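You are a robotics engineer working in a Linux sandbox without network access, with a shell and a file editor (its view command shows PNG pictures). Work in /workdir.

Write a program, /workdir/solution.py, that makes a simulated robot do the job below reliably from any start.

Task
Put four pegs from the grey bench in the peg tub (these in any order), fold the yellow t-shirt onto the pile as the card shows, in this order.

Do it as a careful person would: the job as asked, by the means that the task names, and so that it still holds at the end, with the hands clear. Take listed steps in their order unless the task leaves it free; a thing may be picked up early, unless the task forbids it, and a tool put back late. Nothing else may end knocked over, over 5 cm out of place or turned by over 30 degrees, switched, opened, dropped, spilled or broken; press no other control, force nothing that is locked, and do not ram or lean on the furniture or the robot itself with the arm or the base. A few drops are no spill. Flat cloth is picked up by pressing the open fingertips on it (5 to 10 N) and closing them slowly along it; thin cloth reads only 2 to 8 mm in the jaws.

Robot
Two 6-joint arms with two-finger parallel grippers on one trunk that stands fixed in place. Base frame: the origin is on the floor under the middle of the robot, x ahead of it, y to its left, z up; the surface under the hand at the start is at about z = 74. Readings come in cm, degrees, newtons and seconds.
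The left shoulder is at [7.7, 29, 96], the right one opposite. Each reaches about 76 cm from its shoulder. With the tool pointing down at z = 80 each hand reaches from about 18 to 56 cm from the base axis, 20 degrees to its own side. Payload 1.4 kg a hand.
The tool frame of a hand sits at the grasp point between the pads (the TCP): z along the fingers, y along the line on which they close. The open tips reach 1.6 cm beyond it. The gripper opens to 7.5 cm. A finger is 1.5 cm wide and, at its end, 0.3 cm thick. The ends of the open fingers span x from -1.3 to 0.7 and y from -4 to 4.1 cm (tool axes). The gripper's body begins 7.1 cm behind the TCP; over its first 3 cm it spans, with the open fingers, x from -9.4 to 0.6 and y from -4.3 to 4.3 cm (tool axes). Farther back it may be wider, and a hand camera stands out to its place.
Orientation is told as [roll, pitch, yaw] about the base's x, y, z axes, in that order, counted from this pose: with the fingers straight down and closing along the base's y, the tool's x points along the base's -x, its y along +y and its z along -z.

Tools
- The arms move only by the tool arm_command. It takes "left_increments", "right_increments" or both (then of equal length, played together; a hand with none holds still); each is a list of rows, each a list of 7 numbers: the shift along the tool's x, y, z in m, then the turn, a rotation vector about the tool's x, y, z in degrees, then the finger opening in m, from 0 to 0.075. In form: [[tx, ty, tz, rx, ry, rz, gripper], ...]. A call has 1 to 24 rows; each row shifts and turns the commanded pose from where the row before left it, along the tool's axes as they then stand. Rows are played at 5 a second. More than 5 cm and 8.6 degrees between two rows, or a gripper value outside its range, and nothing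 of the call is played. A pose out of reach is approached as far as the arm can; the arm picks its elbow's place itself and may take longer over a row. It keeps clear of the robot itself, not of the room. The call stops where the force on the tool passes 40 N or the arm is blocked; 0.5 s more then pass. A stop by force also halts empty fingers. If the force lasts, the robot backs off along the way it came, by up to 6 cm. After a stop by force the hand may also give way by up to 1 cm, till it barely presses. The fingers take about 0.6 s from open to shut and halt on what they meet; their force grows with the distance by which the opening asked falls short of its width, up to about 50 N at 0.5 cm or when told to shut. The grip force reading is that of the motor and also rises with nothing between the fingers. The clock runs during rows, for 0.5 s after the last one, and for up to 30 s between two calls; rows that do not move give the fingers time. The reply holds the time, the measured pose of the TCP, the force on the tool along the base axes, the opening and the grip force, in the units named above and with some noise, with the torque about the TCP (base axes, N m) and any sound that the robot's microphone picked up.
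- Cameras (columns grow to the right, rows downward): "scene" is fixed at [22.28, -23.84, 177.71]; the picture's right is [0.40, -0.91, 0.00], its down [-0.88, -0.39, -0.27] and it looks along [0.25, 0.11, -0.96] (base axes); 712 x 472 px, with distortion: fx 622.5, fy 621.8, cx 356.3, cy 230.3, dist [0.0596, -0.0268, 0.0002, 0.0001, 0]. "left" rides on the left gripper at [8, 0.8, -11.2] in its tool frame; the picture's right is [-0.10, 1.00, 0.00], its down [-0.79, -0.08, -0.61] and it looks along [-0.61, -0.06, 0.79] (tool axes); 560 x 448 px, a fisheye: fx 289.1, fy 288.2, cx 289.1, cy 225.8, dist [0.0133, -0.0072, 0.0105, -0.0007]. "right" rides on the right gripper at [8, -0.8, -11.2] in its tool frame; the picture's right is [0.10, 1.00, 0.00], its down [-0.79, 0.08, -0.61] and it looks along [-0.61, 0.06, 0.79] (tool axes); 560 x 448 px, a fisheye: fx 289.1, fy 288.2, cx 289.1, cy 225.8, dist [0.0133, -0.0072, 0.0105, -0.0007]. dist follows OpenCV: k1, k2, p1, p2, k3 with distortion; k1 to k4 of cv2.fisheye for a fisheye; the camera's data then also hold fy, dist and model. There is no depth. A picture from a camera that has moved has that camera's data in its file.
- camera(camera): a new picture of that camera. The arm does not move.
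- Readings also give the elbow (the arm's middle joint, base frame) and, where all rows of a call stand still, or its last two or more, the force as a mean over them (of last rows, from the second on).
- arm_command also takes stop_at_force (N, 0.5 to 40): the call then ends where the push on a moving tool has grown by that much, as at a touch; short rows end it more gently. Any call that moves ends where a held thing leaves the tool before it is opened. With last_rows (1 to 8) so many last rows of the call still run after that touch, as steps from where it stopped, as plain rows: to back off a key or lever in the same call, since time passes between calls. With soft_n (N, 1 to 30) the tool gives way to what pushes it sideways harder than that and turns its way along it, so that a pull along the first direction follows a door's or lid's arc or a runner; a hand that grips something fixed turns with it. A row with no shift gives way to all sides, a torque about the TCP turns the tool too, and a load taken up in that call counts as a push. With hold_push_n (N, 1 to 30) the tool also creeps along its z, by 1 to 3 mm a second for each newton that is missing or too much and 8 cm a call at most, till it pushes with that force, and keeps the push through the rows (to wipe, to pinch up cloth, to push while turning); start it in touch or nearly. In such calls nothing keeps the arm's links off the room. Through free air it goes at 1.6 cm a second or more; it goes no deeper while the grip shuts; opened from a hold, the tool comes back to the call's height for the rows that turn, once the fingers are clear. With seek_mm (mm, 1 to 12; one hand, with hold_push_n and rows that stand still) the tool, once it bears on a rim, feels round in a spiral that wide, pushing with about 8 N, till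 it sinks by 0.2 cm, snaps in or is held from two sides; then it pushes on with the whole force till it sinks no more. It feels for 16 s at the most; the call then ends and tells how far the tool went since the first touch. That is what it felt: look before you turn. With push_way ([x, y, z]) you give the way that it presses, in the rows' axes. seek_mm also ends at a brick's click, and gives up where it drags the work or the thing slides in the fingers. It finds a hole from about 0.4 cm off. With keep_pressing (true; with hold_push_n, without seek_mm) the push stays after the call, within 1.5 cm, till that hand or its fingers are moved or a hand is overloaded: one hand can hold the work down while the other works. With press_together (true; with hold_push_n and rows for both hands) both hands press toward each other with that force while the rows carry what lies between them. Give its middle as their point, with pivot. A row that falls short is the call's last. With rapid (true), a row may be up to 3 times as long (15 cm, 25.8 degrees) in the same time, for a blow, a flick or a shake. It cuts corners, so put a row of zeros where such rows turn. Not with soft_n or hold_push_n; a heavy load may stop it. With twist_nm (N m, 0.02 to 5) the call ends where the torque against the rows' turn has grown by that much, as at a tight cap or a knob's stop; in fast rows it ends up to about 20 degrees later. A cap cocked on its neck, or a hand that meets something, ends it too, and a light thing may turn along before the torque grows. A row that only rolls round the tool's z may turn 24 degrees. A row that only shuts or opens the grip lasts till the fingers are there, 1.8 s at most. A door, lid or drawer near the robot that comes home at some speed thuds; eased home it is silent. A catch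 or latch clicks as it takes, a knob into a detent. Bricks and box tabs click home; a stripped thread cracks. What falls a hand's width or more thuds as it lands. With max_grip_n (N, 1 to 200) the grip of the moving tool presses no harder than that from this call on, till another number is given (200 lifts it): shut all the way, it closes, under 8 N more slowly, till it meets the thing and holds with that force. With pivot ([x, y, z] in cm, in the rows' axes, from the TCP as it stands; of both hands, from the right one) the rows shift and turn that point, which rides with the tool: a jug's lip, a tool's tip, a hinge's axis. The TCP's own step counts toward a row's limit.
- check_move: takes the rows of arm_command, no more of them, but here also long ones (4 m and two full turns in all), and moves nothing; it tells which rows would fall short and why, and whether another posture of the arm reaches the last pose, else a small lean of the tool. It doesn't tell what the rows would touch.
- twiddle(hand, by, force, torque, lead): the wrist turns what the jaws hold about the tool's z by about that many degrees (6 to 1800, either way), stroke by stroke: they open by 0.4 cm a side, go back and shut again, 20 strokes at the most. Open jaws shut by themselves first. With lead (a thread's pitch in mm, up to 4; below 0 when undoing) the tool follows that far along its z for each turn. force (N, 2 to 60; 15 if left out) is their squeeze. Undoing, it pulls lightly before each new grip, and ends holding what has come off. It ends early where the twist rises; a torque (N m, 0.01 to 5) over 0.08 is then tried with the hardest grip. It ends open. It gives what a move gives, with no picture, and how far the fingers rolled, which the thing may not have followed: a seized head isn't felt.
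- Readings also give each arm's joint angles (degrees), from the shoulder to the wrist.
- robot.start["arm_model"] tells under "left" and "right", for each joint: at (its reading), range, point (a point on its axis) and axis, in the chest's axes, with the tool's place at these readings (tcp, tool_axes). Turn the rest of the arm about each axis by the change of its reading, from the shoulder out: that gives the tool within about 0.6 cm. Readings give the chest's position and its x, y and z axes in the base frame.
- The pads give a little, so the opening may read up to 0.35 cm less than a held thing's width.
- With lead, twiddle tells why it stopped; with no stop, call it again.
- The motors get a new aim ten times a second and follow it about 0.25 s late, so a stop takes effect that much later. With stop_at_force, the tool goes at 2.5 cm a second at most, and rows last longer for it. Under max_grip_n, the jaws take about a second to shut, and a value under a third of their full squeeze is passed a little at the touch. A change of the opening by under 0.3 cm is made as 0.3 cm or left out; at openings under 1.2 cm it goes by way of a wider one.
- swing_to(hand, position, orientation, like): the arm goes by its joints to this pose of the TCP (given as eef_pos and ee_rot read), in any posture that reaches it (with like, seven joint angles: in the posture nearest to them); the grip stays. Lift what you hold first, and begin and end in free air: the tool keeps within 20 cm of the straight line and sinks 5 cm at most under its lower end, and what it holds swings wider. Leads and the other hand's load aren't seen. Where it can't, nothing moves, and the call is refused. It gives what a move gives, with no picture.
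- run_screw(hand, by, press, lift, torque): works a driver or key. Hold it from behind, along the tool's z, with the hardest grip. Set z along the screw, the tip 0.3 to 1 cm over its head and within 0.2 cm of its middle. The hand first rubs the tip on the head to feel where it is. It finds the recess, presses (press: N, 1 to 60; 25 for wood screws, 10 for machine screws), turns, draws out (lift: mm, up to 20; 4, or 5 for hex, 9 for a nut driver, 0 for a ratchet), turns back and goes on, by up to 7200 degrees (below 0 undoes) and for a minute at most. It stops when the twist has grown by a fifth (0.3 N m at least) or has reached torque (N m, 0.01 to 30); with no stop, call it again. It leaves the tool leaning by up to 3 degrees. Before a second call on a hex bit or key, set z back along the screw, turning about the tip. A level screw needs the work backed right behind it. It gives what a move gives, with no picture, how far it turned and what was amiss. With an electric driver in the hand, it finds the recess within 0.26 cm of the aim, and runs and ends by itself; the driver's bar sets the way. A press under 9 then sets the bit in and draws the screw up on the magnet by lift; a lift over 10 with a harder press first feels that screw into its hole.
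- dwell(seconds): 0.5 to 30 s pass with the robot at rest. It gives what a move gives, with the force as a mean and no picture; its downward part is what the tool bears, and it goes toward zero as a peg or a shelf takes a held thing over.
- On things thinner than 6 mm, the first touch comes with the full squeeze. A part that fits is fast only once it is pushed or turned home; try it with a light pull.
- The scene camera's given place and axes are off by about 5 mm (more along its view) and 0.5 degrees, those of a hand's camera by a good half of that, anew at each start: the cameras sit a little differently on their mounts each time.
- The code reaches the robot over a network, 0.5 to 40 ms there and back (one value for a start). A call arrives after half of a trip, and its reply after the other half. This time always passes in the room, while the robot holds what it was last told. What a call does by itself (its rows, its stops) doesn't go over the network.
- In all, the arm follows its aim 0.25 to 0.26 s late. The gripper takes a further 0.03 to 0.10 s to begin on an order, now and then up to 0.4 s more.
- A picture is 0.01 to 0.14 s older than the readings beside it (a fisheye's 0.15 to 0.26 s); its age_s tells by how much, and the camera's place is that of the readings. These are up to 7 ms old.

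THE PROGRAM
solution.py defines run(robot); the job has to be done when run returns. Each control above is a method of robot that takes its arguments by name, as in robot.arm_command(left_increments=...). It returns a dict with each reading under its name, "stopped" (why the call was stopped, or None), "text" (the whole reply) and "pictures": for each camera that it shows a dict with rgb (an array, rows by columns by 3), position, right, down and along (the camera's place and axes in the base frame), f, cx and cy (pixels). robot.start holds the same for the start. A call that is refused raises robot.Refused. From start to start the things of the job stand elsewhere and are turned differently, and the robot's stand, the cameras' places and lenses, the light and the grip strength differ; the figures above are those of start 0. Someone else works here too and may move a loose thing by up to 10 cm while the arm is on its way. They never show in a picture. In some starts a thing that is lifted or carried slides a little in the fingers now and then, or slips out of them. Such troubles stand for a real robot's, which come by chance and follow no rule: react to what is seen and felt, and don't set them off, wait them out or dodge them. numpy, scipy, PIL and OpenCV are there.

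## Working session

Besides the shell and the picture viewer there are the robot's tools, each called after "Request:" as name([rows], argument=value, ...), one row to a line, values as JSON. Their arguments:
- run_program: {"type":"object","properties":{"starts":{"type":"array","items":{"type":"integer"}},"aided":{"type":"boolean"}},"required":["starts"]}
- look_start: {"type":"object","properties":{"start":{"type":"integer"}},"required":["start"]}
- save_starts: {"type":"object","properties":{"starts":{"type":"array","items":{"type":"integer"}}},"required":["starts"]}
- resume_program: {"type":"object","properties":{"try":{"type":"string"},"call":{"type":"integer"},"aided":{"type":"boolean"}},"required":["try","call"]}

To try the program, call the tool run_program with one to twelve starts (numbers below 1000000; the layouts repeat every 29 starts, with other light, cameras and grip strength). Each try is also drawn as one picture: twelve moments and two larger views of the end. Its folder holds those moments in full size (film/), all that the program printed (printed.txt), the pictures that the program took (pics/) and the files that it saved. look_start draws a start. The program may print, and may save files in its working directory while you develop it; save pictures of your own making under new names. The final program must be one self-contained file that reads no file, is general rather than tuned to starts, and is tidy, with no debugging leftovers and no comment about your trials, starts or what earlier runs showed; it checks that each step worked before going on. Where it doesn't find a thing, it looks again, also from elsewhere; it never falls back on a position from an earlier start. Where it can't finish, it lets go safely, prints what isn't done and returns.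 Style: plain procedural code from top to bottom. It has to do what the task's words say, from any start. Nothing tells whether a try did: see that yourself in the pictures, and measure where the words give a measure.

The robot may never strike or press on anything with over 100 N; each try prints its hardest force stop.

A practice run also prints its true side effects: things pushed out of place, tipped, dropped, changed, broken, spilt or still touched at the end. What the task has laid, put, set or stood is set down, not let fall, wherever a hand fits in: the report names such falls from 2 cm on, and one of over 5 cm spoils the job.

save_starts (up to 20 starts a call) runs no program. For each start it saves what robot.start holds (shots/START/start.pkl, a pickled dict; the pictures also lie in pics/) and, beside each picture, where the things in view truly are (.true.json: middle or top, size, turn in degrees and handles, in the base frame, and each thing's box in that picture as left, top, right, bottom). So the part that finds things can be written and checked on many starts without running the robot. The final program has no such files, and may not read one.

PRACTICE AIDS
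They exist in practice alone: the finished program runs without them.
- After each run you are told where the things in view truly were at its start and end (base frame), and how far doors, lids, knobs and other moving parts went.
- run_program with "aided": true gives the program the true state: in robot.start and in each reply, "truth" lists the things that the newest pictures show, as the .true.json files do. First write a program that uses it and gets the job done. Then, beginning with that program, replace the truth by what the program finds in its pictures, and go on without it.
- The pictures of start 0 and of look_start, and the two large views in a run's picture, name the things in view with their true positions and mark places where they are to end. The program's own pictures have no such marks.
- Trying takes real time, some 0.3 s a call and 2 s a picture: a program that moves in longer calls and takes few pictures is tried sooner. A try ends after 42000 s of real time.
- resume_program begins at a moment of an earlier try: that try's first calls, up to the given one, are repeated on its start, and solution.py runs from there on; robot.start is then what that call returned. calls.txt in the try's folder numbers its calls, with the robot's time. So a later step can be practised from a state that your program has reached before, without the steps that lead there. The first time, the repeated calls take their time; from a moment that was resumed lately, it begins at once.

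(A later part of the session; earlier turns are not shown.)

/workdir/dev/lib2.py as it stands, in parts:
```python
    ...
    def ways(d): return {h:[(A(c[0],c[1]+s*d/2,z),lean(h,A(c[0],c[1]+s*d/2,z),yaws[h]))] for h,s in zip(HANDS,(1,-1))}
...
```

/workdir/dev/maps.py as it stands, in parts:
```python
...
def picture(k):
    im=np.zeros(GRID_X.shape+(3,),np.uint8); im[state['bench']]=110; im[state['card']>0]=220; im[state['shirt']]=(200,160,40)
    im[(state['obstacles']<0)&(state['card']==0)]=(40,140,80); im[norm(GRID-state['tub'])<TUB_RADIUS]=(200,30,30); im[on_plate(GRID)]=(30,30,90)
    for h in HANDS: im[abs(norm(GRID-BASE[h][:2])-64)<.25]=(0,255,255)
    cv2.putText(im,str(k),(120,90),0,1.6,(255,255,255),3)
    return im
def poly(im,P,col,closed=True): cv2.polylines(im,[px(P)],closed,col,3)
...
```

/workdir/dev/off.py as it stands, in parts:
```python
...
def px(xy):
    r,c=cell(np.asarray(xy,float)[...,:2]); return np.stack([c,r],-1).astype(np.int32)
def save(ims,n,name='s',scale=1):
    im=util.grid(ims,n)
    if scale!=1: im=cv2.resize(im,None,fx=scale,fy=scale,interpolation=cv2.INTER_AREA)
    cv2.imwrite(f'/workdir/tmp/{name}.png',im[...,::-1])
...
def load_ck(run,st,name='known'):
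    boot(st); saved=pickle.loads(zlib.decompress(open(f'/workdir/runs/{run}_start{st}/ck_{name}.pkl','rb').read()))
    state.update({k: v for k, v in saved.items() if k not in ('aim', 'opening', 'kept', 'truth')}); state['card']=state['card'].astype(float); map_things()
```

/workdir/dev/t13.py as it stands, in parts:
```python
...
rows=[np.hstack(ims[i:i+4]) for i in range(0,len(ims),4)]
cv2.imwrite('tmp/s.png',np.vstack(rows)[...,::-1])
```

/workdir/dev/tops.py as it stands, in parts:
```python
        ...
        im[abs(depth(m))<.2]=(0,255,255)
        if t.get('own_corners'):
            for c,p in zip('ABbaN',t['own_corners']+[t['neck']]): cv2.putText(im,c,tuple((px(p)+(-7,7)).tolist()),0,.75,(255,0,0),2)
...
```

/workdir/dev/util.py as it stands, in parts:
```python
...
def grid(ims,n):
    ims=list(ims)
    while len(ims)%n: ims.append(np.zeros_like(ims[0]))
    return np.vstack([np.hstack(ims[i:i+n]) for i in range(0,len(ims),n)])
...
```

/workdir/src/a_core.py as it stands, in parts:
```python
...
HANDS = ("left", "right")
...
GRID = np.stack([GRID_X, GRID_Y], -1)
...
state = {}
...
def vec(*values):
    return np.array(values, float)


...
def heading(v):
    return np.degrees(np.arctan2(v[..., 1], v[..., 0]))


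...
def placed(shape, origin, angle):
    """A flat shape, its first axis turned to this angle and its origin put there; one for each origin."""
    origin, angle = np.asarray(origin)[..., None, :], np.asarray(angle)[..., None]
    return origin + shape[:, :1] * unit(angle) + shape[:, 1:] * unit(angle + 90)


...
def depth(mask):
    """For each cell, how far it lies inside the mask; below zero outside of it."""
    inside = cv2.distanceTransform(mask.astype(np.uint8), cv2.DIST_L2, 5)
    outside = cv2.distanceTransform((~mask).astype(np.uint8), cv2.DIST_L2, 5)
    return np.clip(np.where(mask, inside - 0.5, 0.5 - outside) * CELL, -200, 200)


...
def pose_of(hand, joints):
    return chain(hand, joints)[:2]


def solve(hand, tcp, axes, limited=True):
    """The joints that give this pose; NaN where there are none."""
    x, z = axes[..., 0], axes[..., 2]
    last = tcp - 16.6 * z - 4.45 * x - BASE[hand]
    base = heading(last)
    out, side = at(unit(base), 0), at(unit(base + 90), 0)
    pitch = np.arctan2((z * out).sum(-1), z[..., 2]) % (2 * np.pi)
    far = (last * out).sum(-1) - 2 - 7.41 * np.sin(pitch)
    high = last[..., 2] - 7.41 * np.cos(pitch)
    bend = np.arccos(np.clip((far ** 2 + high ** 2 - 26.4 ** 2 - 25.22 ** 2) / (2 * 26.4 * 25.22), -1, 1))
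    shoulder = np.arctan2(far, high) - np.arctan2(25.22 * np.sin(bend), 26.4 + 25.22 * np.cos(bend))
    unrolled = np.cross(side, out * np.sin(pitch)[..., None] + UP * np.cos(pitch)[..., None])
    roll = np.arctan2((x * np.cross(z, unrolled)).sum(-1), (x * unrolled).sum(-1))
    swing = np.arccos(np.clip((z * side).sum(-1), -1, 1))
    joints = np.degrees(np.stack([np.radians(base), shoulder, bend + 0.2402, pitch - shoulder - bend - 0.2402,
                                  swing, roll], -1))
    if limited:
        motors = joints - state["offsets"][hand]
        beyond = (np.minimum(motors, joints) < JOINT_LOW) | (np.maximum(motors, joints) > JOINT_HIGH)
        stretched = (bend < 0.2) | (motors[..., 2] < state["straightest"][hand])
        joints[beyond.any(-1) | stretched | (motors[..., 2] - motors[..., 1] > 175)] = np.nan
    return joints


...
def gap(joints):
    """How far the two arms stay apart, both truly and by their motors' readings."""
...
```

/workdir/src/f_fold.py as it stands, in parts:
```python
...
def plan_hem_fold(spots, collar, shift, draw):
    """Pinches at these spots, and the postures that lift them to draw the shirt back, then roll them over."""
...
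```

```bash
cd /workdir && grep calibrated runs/043_start204/log.txt; sed -n '904,909p' runs/043_start204/calls.txt | cut -c1-400; cat > dev/t1.py <<'E'
from maps import *
np.set_printoptions(precision=1,suppress=True,linewidth=200)
ims=[]
for st in (210,224):
    load_ck('043',st,'pegs'); im=picture(st%29); hem,c=state['spread']; print(state['straightest'],state['offsets'])
    poly(im,placed(vec((0,-15.3),(0,15.3),(26,15.3),(33,22),(43.5,8),(43.5,-8),(33,-22),(26,-15.3)),hem,c),(255,0,255)); ims.append(im[60:420,100:600])
load_ck('043',204,'pegs'); print(state['straightest'],state['offsets'])
def tile(st,n):
    im,m,t,call=pickle.loads(zlib.decompress(open(f'runs/043_start{st}/top{n:02d}.pkl','rb').read())); im=im.copy(); im[abs(depth(m))<.15]=(0,255,255)
    c=px(GRID[m].mean(0)); im=np.pad(im,((100,100),(100,100),(0,0)))[c[1]:c[1]+200,c[0]+17:c[0]+183].copy(); cv2.putText(im,f'{st}/{n} z{t["top_z"]}',(2,14),0,.45,(255,255,255)); return im
T=[tile(*a) for a in ((224,10),(224,11),(224,12),(224,13),(224,14),(224,15),(213,6),(213,7),(213,8),(213,9),(213,10),(213,11),(218,6),(218,7),(218,8),(218,9),(218,10),(218,11))]
a=np.hstack(ims); b=util.grid(T,6); b=np.pad(b,((0,0),(0,a.shape[1]-b.shape[1]),(0,0)))
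cv2.imwrite('tmp/s.png',np.vstack([a,b])[...,::-1])
E
python3 dev/t1.py; sed -n '/checkpoint flat/,/checkpoint hem/p' runs/043_start224/log.txt | grep "flap\|edges\|shifts\|hem fold\|packet" | head -16 | cut -c1-150
```

```text
97:122/204 calibrated 26 0.2 [1.7,2.1,-1.1,4.0,1.1,0.2,0.4,0.2,0.0,-0.7,1.4,-0.1,0.3,-2.4,-3.3,-0.5,0.0,0.0] [43.9,-69.9,77.2]
904 1482.7 s camera
905 1485.5 s arm_command
906 1487.9 s arm_command
907 1488.8 s arm_command
908 1489.9 s arm_command
909 1490.8 s arm_command
{'left': np.float64(26.957816016584886), 'right': np.float64(27.816091212917158)} {'left': array([-1.2, -0.1,  0.9,  0.6, -1.9, -0.6]), 'right': array([ 0.6,  1.5, -0.6,  1.1,  0.7,  0.3])}
{'left': np.float64(25.0), 'right': np.float64(28.9632472243852)} {'left': array([-2.1,  1.8, -1.2, -3.9, -0.2,  2.5]), 'right': array([-2.1,  1.3, -0.6,  2.2, -0.3,  0.3])}
{'left': np.float64(31.835109981468968), 'right': np.float64(27.23597358308194)} {'left': array([ 1.7,  2.1, -1.1,  4. ,  1.1,  0.2]), 'right': array([-0.7,  1.4, -0.1,  0.3, -2.4, -3.3])}
479:728/4105 flap right 1 2.5 14.5 8.3 10.2 0 11.3
482:732/4108 shifts [-0.2,-0.5,0.0]
506:766/4170 edges [[-14.0,-14.5,-14.8,-14.8,-19.0,-18.5,-12.8],[6.8,7.2,9.2,11.5,16.5,18.5,11.8]]
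506:766/4171 flap right 1 30.0 18.5 8.7 15.8 45 9.0
509:769/4173 shifts [0.0,-0.2,0.0]
533:802/4346 edges [[-15.5,-15.2,-15.2,-15.2,-18.5,-18.2,-14.8],[5.8,6.8,7.5,8.0,8.2,7.5,8.2]]
533:802/4346 flap left -1 2.5 15.7 7.6 12.3 0 25.9
537:812/4355 shifts [-0.5,0.0,0.0]
559:840/4529 edges [[-7.8,-7.2,-8.8,-11.5,-16.5,-16.0,-10.0],[4.8,6.0,7.0,7.8,8.2,7.8,8.0]]
559:840/4530 flap right -1 28.0 16.7 9.2 11.1 45 5.3
563:846/4535 shifts [-0.5,-0.5,0.0]
582:869/4653 edges [[-7.8,-7.2,-7.8,-8.0,-8.8,-8.8,-9.2],[4.8,6.0,7.0,7.8,8.2,7.8,8.0]]
582:869/4654 hem fold [[65.0,-5.6],[62.7,-16.3]] 37.0 0.0 True True
588:880/4664 shifts [1.2,-0.5,0.0] [-0.2,-0.8,0.0]
606:906/4879 packet [37.0,-8.1] 156.0 [[-4.2,-6.8,-9.8,-11.2,-9.0,-5.5,-0.0,-0.0],[5.5,11.2,16.8,17.2,12.8,4.8,0.0,0.0]] [[5.2,0.2,-1.2,0.5,2.8],[14.5
764:1164/6332 flap right 1 2.5 15.9 8.3 11.4 0 12.9
```

View /workdir/tmp/s.png

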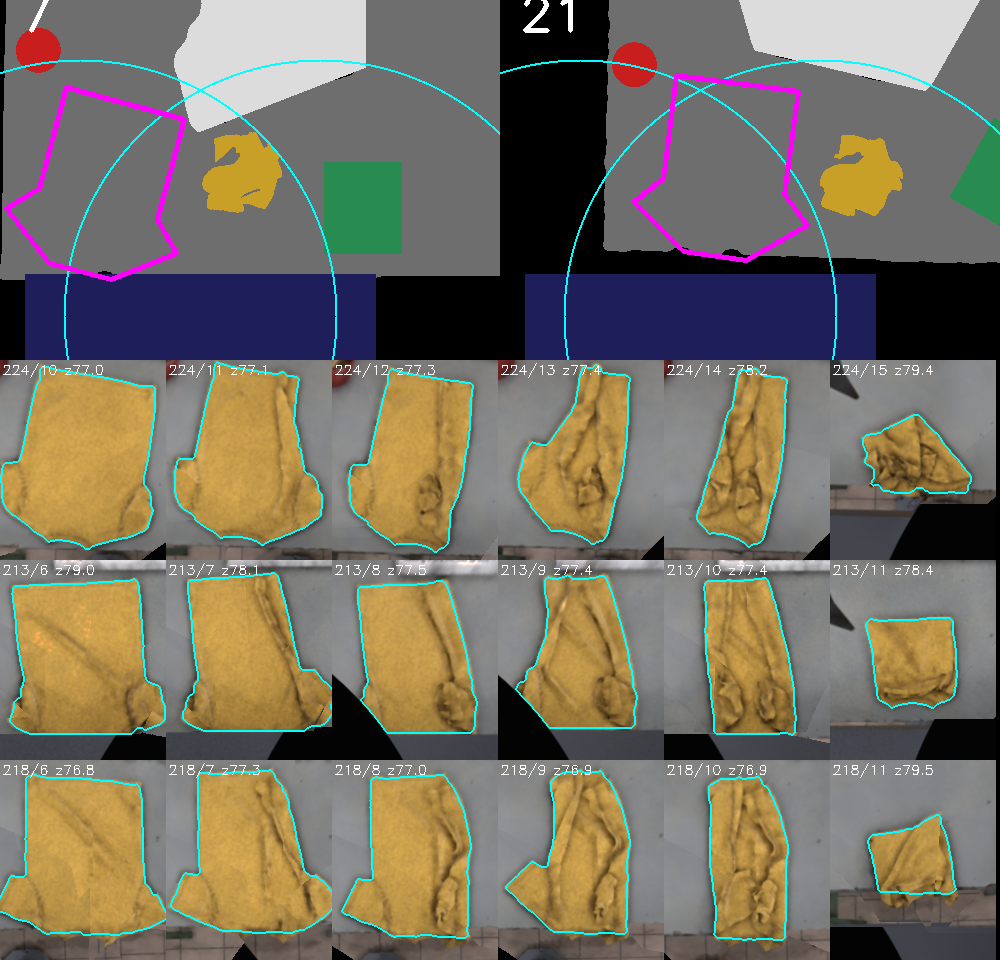

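```bash
cd /workdir && for s in 224 218 213 203 205 215 225 227; do grep -h -A4 "hem fold.*True True" runs/043_start$s/log.txt | grep -v "^--" | cut -d' ' -f2- | grep -v "seen\|STOP\|trouble" | tr '\n' '|' | cut -c1-420; echo " <$s"; done; cat > dev/t1.py <<'E'
from maps import *
np.set_printoptions(precision=1,suppress=True,linewidth=200)
for st,sp,col,draw in ((224,[[65.0,-5.6],[62.7,-16.3]],167.5,0),):
    load_ck('043',st,'sides'); plans,ways=plan_hem_fold(np.array(sp),col,37,draw)
    for h in HANDS:
        W=np.vstack([plans[h][1:],ways[h]]); tcp,ax=pose_of(h,W); tip=tcp+1.6*ax[...,2]
        print(h); print(np.c_[tip,np.degrees(np.arccos(-ax[:,2,2])),heading(ax[...,2]),heading(ax[...,1])-90,W][::2])
    print(gap(ways))
def tile(st,n):
    im,m,t,call=pickle.loads(zlib.decompress(open(f'runs/043_start{st}/top{n:02d}.pkl','rb').read())); im=im.copy()
    for c,p in zip('ABbaN',t['own_corners']+[t['neck']]): cv2.putText(im,c,tuple((px(p)+(-4,4)).tolist()),0,.4,(255,0,0),1)
    c=px(GRID[m].mean(0)); im=np.pad(im,((100,100),(100,100),(0,0)))[c[1]:c[1]+200,c[0]+30:c[0]+170].copy(); im=cv2.resize(im,None,fx=1.6,fy=1.6); cv2.putText(im,f'{st}/{n} z{t["top_z"]}',(2,14),0,.45,(255,255,255)); return im
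save([tile(*a) for a in ((224,14),(224,15),(224,25),(224,26),(218,10),(218,11))],6)
E
python3 dev/t1.py
```

```text
hem fold [[65.0,-5.6],[62.7,-16.3]] 37.0 0.0 True True|shifts [1.2,-0.5,0.0] [-0.2,-0.8,0.0]|press [0.1,-0.1,0.2,0.6,2.1] [0.0,-0.2,0.4,0.6,2.5]|press [0.7,-0.4,1.0,0.6,0.2] [0.1,-0.1,0.5,0.6,2.2]|press [0.3,-0.2,-0.1,0.6,-3.2] [0.2,0.0,0.6,0.6,4.1]|hem fold [[64.9,-8.2],[62.3,-19.0]] 35.0 0.0 True True|shifts [0.2,-0.2,0.0] [-0.2,-0.5,0.0]|press [-0.2,0.0,0.0,0.6,2.5] [0.0,-0.1,0.3,0.6,3.3]|press [0.0,-0.1,0.5,0.6,3
 <224
hem fold [[63.1,10.6],[64.1,-1.0]] 37.0 0.5 True True|shifts [-0.5,0.2,0.0] [0.5,0.2,0.0]|press [0.2,0.1,0.4,0.6,3.3] [0.1,0.1,0.7,0.6,6.0]|shut 0.3 0.3|
 <218
hem fold [[54.6,9.3],[55.2,-4.5]] 37.0 6.6 True True|shifts [0.5,0.0,0.0] [0.2,-0.8,0.0]|press [-0.0,0.0,0.6,0.6,1.7] [0.1,0.0,0.3,0.6,3.9]|shut 0.2 0.3|hem fold [[53.6,8.5],[55.2,-5.1]] 37.0 7.7 True True|shifts [0.2,0.0,0.0] [0.2,-0.8,0.0]|press [-0.0,0.1,0.4,0.6,3.4] [0.2,0.2,0.3,0.6,4.4]|press [-0.0,0.1,0.6,0.6,6.6] [0.4,0.5,0.6,0.6,5.4]|shut 0.2 0.3|
 <213
hem fold [[63.0,8.8],[63.6,-4.4]] 37.0 2.0 True True|shifts [0.0,0.5,0.0] [-0.2,-0.5,0.0]|press [0.5,-0.4,0.6,0.6,5.2] [-0.0,-0.2,0.2,0.6,3.3]|press [0.5,-0.4,0.6,0.6,4.3] [0.3,0.0,0.5,0.6,5.9]|shut 0.5 0.2|
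 <203
hem fold [[62.8,6.0],[63.8,-5.0]] 37.0 0.0 True True|shifts [0.0,1.0,0.0] [0.0,-0.2,0.0]|press [0.1,-0.1,-0.0,0.7,2.4] [0.2,-0.3,0.5,0.7,3.3]|press [0.2,-0.2,0.4,0.7,4.0] [0.2,-0.2,0.5,0.7,2.5]|shut 0.2 0.2|
 <205
hem fold [[63.6,5.0],[63.6,-7.2]] 37.0 1.0 True True|shifts [0.0,0.8,0.0] [1.0,0.0,0.0]|press [-0.3,-0.2,0.0,0.6,2.4] [0.1,0.0,0.4,0.6,4.5]|press [-0.1,-0.3,0.3,0.6,4.8] [0.1,0.0,0.5,0.6,4.3]|shut 0.3 0.2|
 <215
hem fold [[66.2,6.4],[67.1,-7.6]] 37.0 0.0 True True|shifts [0.0,0.0,0.0] [0.0,-0.2,0.0]|press [0.3,-0.4,0.7,0.6,4.6] [0.5,0.1,0.8,0.6,7.2]|shut 0.3 0.2|
 <225
hem fold [[66.5,7.9],[67.0,-4.7]] 37.0 0.0 True True|shifts [-0.2,0.5,0.0] [0.0,-1.0,0.0]|press [0.2,0.2,0.3,0.6,3.7] [0.1,0.0,0.4,0.7,1.9]|shut 0.4 0.3|
 <227
hem fold [[65.0, -5.6], [62.7, -16.3]] 37 0 True True
left
[[  65.    -5.6   73.9   51.   -47.5  -47.5  -27.9   81.3   37.1   12.3  105.1   12.6]
 [  62.6   -5.1   78.4   46.   -58.   -60.   -27.6   76.    33.6   28.5  111.3   25. ]
 [  56.    -3.7   80.9   42.6  -70.   -72.6  -28.4   58.2   60.4   26.9  116.7   36.7]
 [  46.9   -1.7   81.1   41.   -83.2  -85.   -30.2   42.6   87.3   22.5  121.6   47.4]
 [  37.9    0.4   81.3   41.5  -96.2  -96.7  -32.6   30.1  107.5   20.9  126.4   57.2]
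 [  31.3    1.8   79.4   44.  -107.9 -107.7  -34.2   25.9  120.2   18.7  131.8   67.5]
 [  28.9    2.4   76.    48.  -117.5 -117.5  -33.3   32.6  121.3   19.6  137.7   81.3]]
right
[[  62.7  -16.3   73.9   51.    42.5   42.5    7.1   57.2   86.8   -9.1   63.3  -24.1]
 [  60.3  -15.7   78.4   46.    50.9   53.1    8.    49.6   84.9    8.3   60.7  -36. ]
 [  53.7  -14.2   80.9   41.2   60.2   64.3   11.2   38.3   95.7   16.    60.2  -46.3]
 [  44.6  -12.1   81.1   36.7   70.7   76.    17.3   26.5  112.4   17.1   61.3  -53.8]
 [  35.6  -10.2   81.3   32.7   82.7   88.    26.    15.7  125.9   19.    63.1  -58.3]
 [  29.    -8.7   79.3   29.4   96.6 -259.8   34.8   13.1  133.7   18.2   64.4  -62.5]
 [  26.6   -8.3   75.8   27.   112.5 -247.5   38.6   20.4  133.4   18.1   64.1  -72.1]]
[2.8 2.7 2.8 3.2 3.7 4.4 5.4 6.  4.9 4.  3.5 3.4]
```

View /workdir/tmp/s.png

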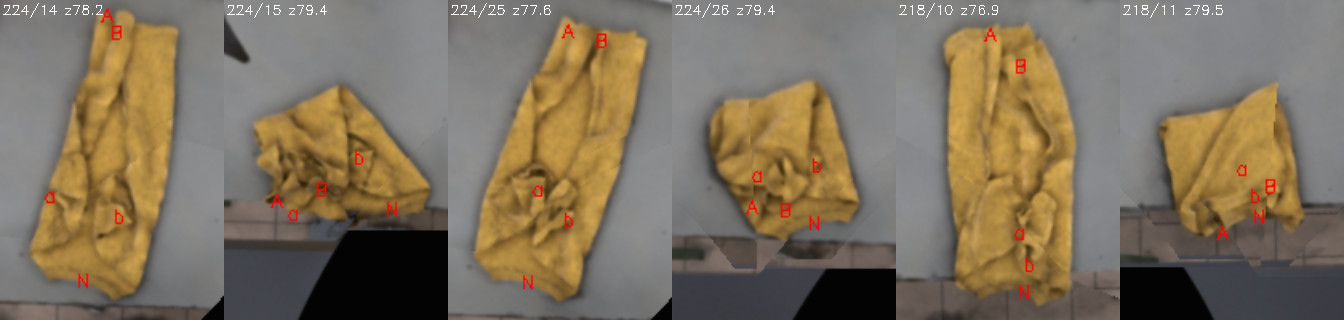

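```bash
cd /workdir && cat > dev/t1.py <<'E'
from maps import *
np.set_printoptions(precision=1,suppress=True,linewidth=200)
for st,n in ((224,14),(224,15),(224,25),(224,26),(218,10),(218,11),(227,10),(227,11)):
    im,m,t,call=pickle.loads(zlib.decompress(open(f'runs/043_start{st}/top{n:02d}.pkl','rb').read()))
    print(st,n,call,dict(zip('ABbaN',t['own_corners']+[t['neck']])))
E
python3 dev/t1.py; sed -n '/^582:/,/^606:/p' runs/043_start224/log.txt | cut -c1-200; sed -n '/^863:/,/^881:/p' runs/043_start224/log.txt | cut -c1-200; sed -n '586,602p' runs/043_start224/calls.txt | tr '\n' ';'; ls runs/043_start224/pics | awk -F_ '$1>584 && $1<608' | grep png | tr '\n' ' '
```

```text
224 14 582 {'A': [66.4, -6.5, 75.4], 'B': [63.8, -7.7, 74.8], 'b': [34.9, -8.2, 75.5], 'a': [38.3, 2.5, 75.7], 'N': [24.9, -2.4, 74.2]}
224 15 606 {'A': [21.7, 3.1, 79.1], 'B': [23.5, -3.8, 78.7], 'b': [28.5, -9.7, 75.5], 'a': [19.7, 0.5, 74.3], 'N': [20.5, -14.7, 71.4]}
224 25 863 {'A': [65.9, -8.6, 76.2], 'B': [64.6, -13.4, 75.9], 'b': [36.4, -8.5, 76.7], 'a': [41.3, -3.8, 76.9], 'N': [26.7, -1.9, 74.2]}
224 26 903 {'A': [26.6, 1.0, 79.0], 'B': [26.0, -4.1, 75.8], 'b': [32.9, -9.1, 76.0], 'a': [31.4, 0.3, 75.3], 'N': [24.1, -8.5, 74.2]}
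218 10 472 {'A': [64.9, 5.0, 74.8], 'B': [60.0, 0.5, 76.0], 'b': [29.0, -1.0, 75.6], 'a': [33.9, 0.5, 76.6], 'N': [24.8, 0.1, 72.2]}
218 11 497 {'A': [22.4, 4.1, 73.2], 'B': [29.8, -3.2, 75.4], 'b': [28.2, -0.9, 74.9], 'a': [32.4, 1.0, 76.6], 'N': [25.0, -1.4, 70.8]}
227 10 492 {'A': [69.3, 3.1, 75.1], 'B': [66.4, 0.3, 75.8], 'b': [33.2, -7.5, 76.3], 'a': [35.0, 0.8, 76.4], 'N': [28.1, -1.1, 74.2]}
227 11 516 {'A': [28.4, -0.4, 74.5], 'B': [33.1, -5.9, 75.2], 'b': [32.7, -6.9, 75.0], 'a': [34.3, 0.2, 75.1], 'N': [28.2, -1.1, 74.2]}
582:869/4653 seen 14 area 642 0.4 78.2
582:869/4653 edges [[-7.8,-7.2,-7.8,-8.0,-8.8,-8.8,-9.2],[4.8,6.0,7.0,7.8,8.2,7.8,8.0]]
582:869/4653 checkpoint sides
582:869/4654 hem fold [[65.0,-5.6],[62.7,-16.3]] 37.0 0.0 True True
588:880/4664 shifts [1.2,-0.5,0.0] [-0.2,-0.8,0.0]
590:882/4676 press [0.1,-0.1,0.2,0.6,2.1] [0.0,-0.2,0.4,0.6,2.5]
591:883/4690 press [0.7,-0.4,1.0,0.6,0.2] [0.1,-0.1,0.5,0.6,2.2]
592:884/4701 press [0.3,-0.2,-0.1,0.6,-3.2] [0.2,0.0,0.6,0.6,4.1]
593:885/4712 press [0.5,-0.4,0.6,0.6,3.9] [0.2,0.0,0.7,0.6,4.3]
594:886/4730 shut 0.2 0.2
596:892/4843 STOP None ["left hand out of reach, approached as far as the arm can: row 1 (row 1: the arm can't take that pose from this posture; short by 0.0 cm and 3.0 degrees)"] [-32.1,34.8,117.1,23
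598:893/4868 anchor left False [-0.0,-0.1,-0.1]
599:894/4869 anchor right False [-0.1,0.0,-0.0]
606:906/4879 seen 15 area 358 0.3 79.4
863:1295/6777 seen 25 area 678 0.5 77.6
863:1295/6777 edges [[-6.0,-6.8,-8.5,-8.8,-9.2,-9.8,-8.8],[7.2,8.0,8.2,8.5,8.2,7.8,7.8]]
863:1295/6777 checkpoint sides
863:1295/6777 hem fold [[65.8,-8.5],[63.3,-19.3]] 37.0 0.0 False False
863:1295/6777 hem fold [[65.8,-8.5],[63.3,-19.3]] 37.0 2.0 False False
863:1295/6777 hem fold [[64.9,-8.2],[62.3,-19.0]] 35.0 0.0 True True
869:1306/6786 shifts [0.2,-0.2,0.0] [-0.2,-0.5,0.0]
871:1309/6796 press [-0.2,0.0,0.0,0.6,2.5] [0.0,-0.1,0.3,0.6,3.3]
872:1310/6808 press [0.0,-0.1,0.5,0.6,3.8] [0.2,0.1,0.5,0.6,5.5]
873:1311/6826 shut 0.3 0.0
875:1314/6858 press [0.4,0.2,0.6,1.0,5.1]
876:1315/6871 press [0.6,0.3,0.9,1.0,7.2]
877:1316/6899 shut 0.3 0.2
881:1324/6992 STOP None ['left hand out of reach, approached as far as the arm can: row 2 (row 2: the arm would meet the other arm; short by 1.6 cm and 0.0 degrees)'] [60.0,-0.0,92.0,76.0,90.0,0.0]
586 878.5 s camera;587 879.7 s dwell;588 879.7 s camera;589 880.9 s arm_command;590 882.3 s arm_command;591 883.3 s arm_command;592 884.2 s arm_command;593 885.1 s arm_command;594 886.2 s arm_command;595 889.9 s arm_command;596 891.6 s arm_command;597 892.6 s arm_command;598 893.3 s swing_to;599 894.0 s swing_to;600 899.2 s arm_command;601 902.1 s arm_command;602 903.1 s dwell;587_left.png 601_right.png 604_right.png 607_right.png 
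```

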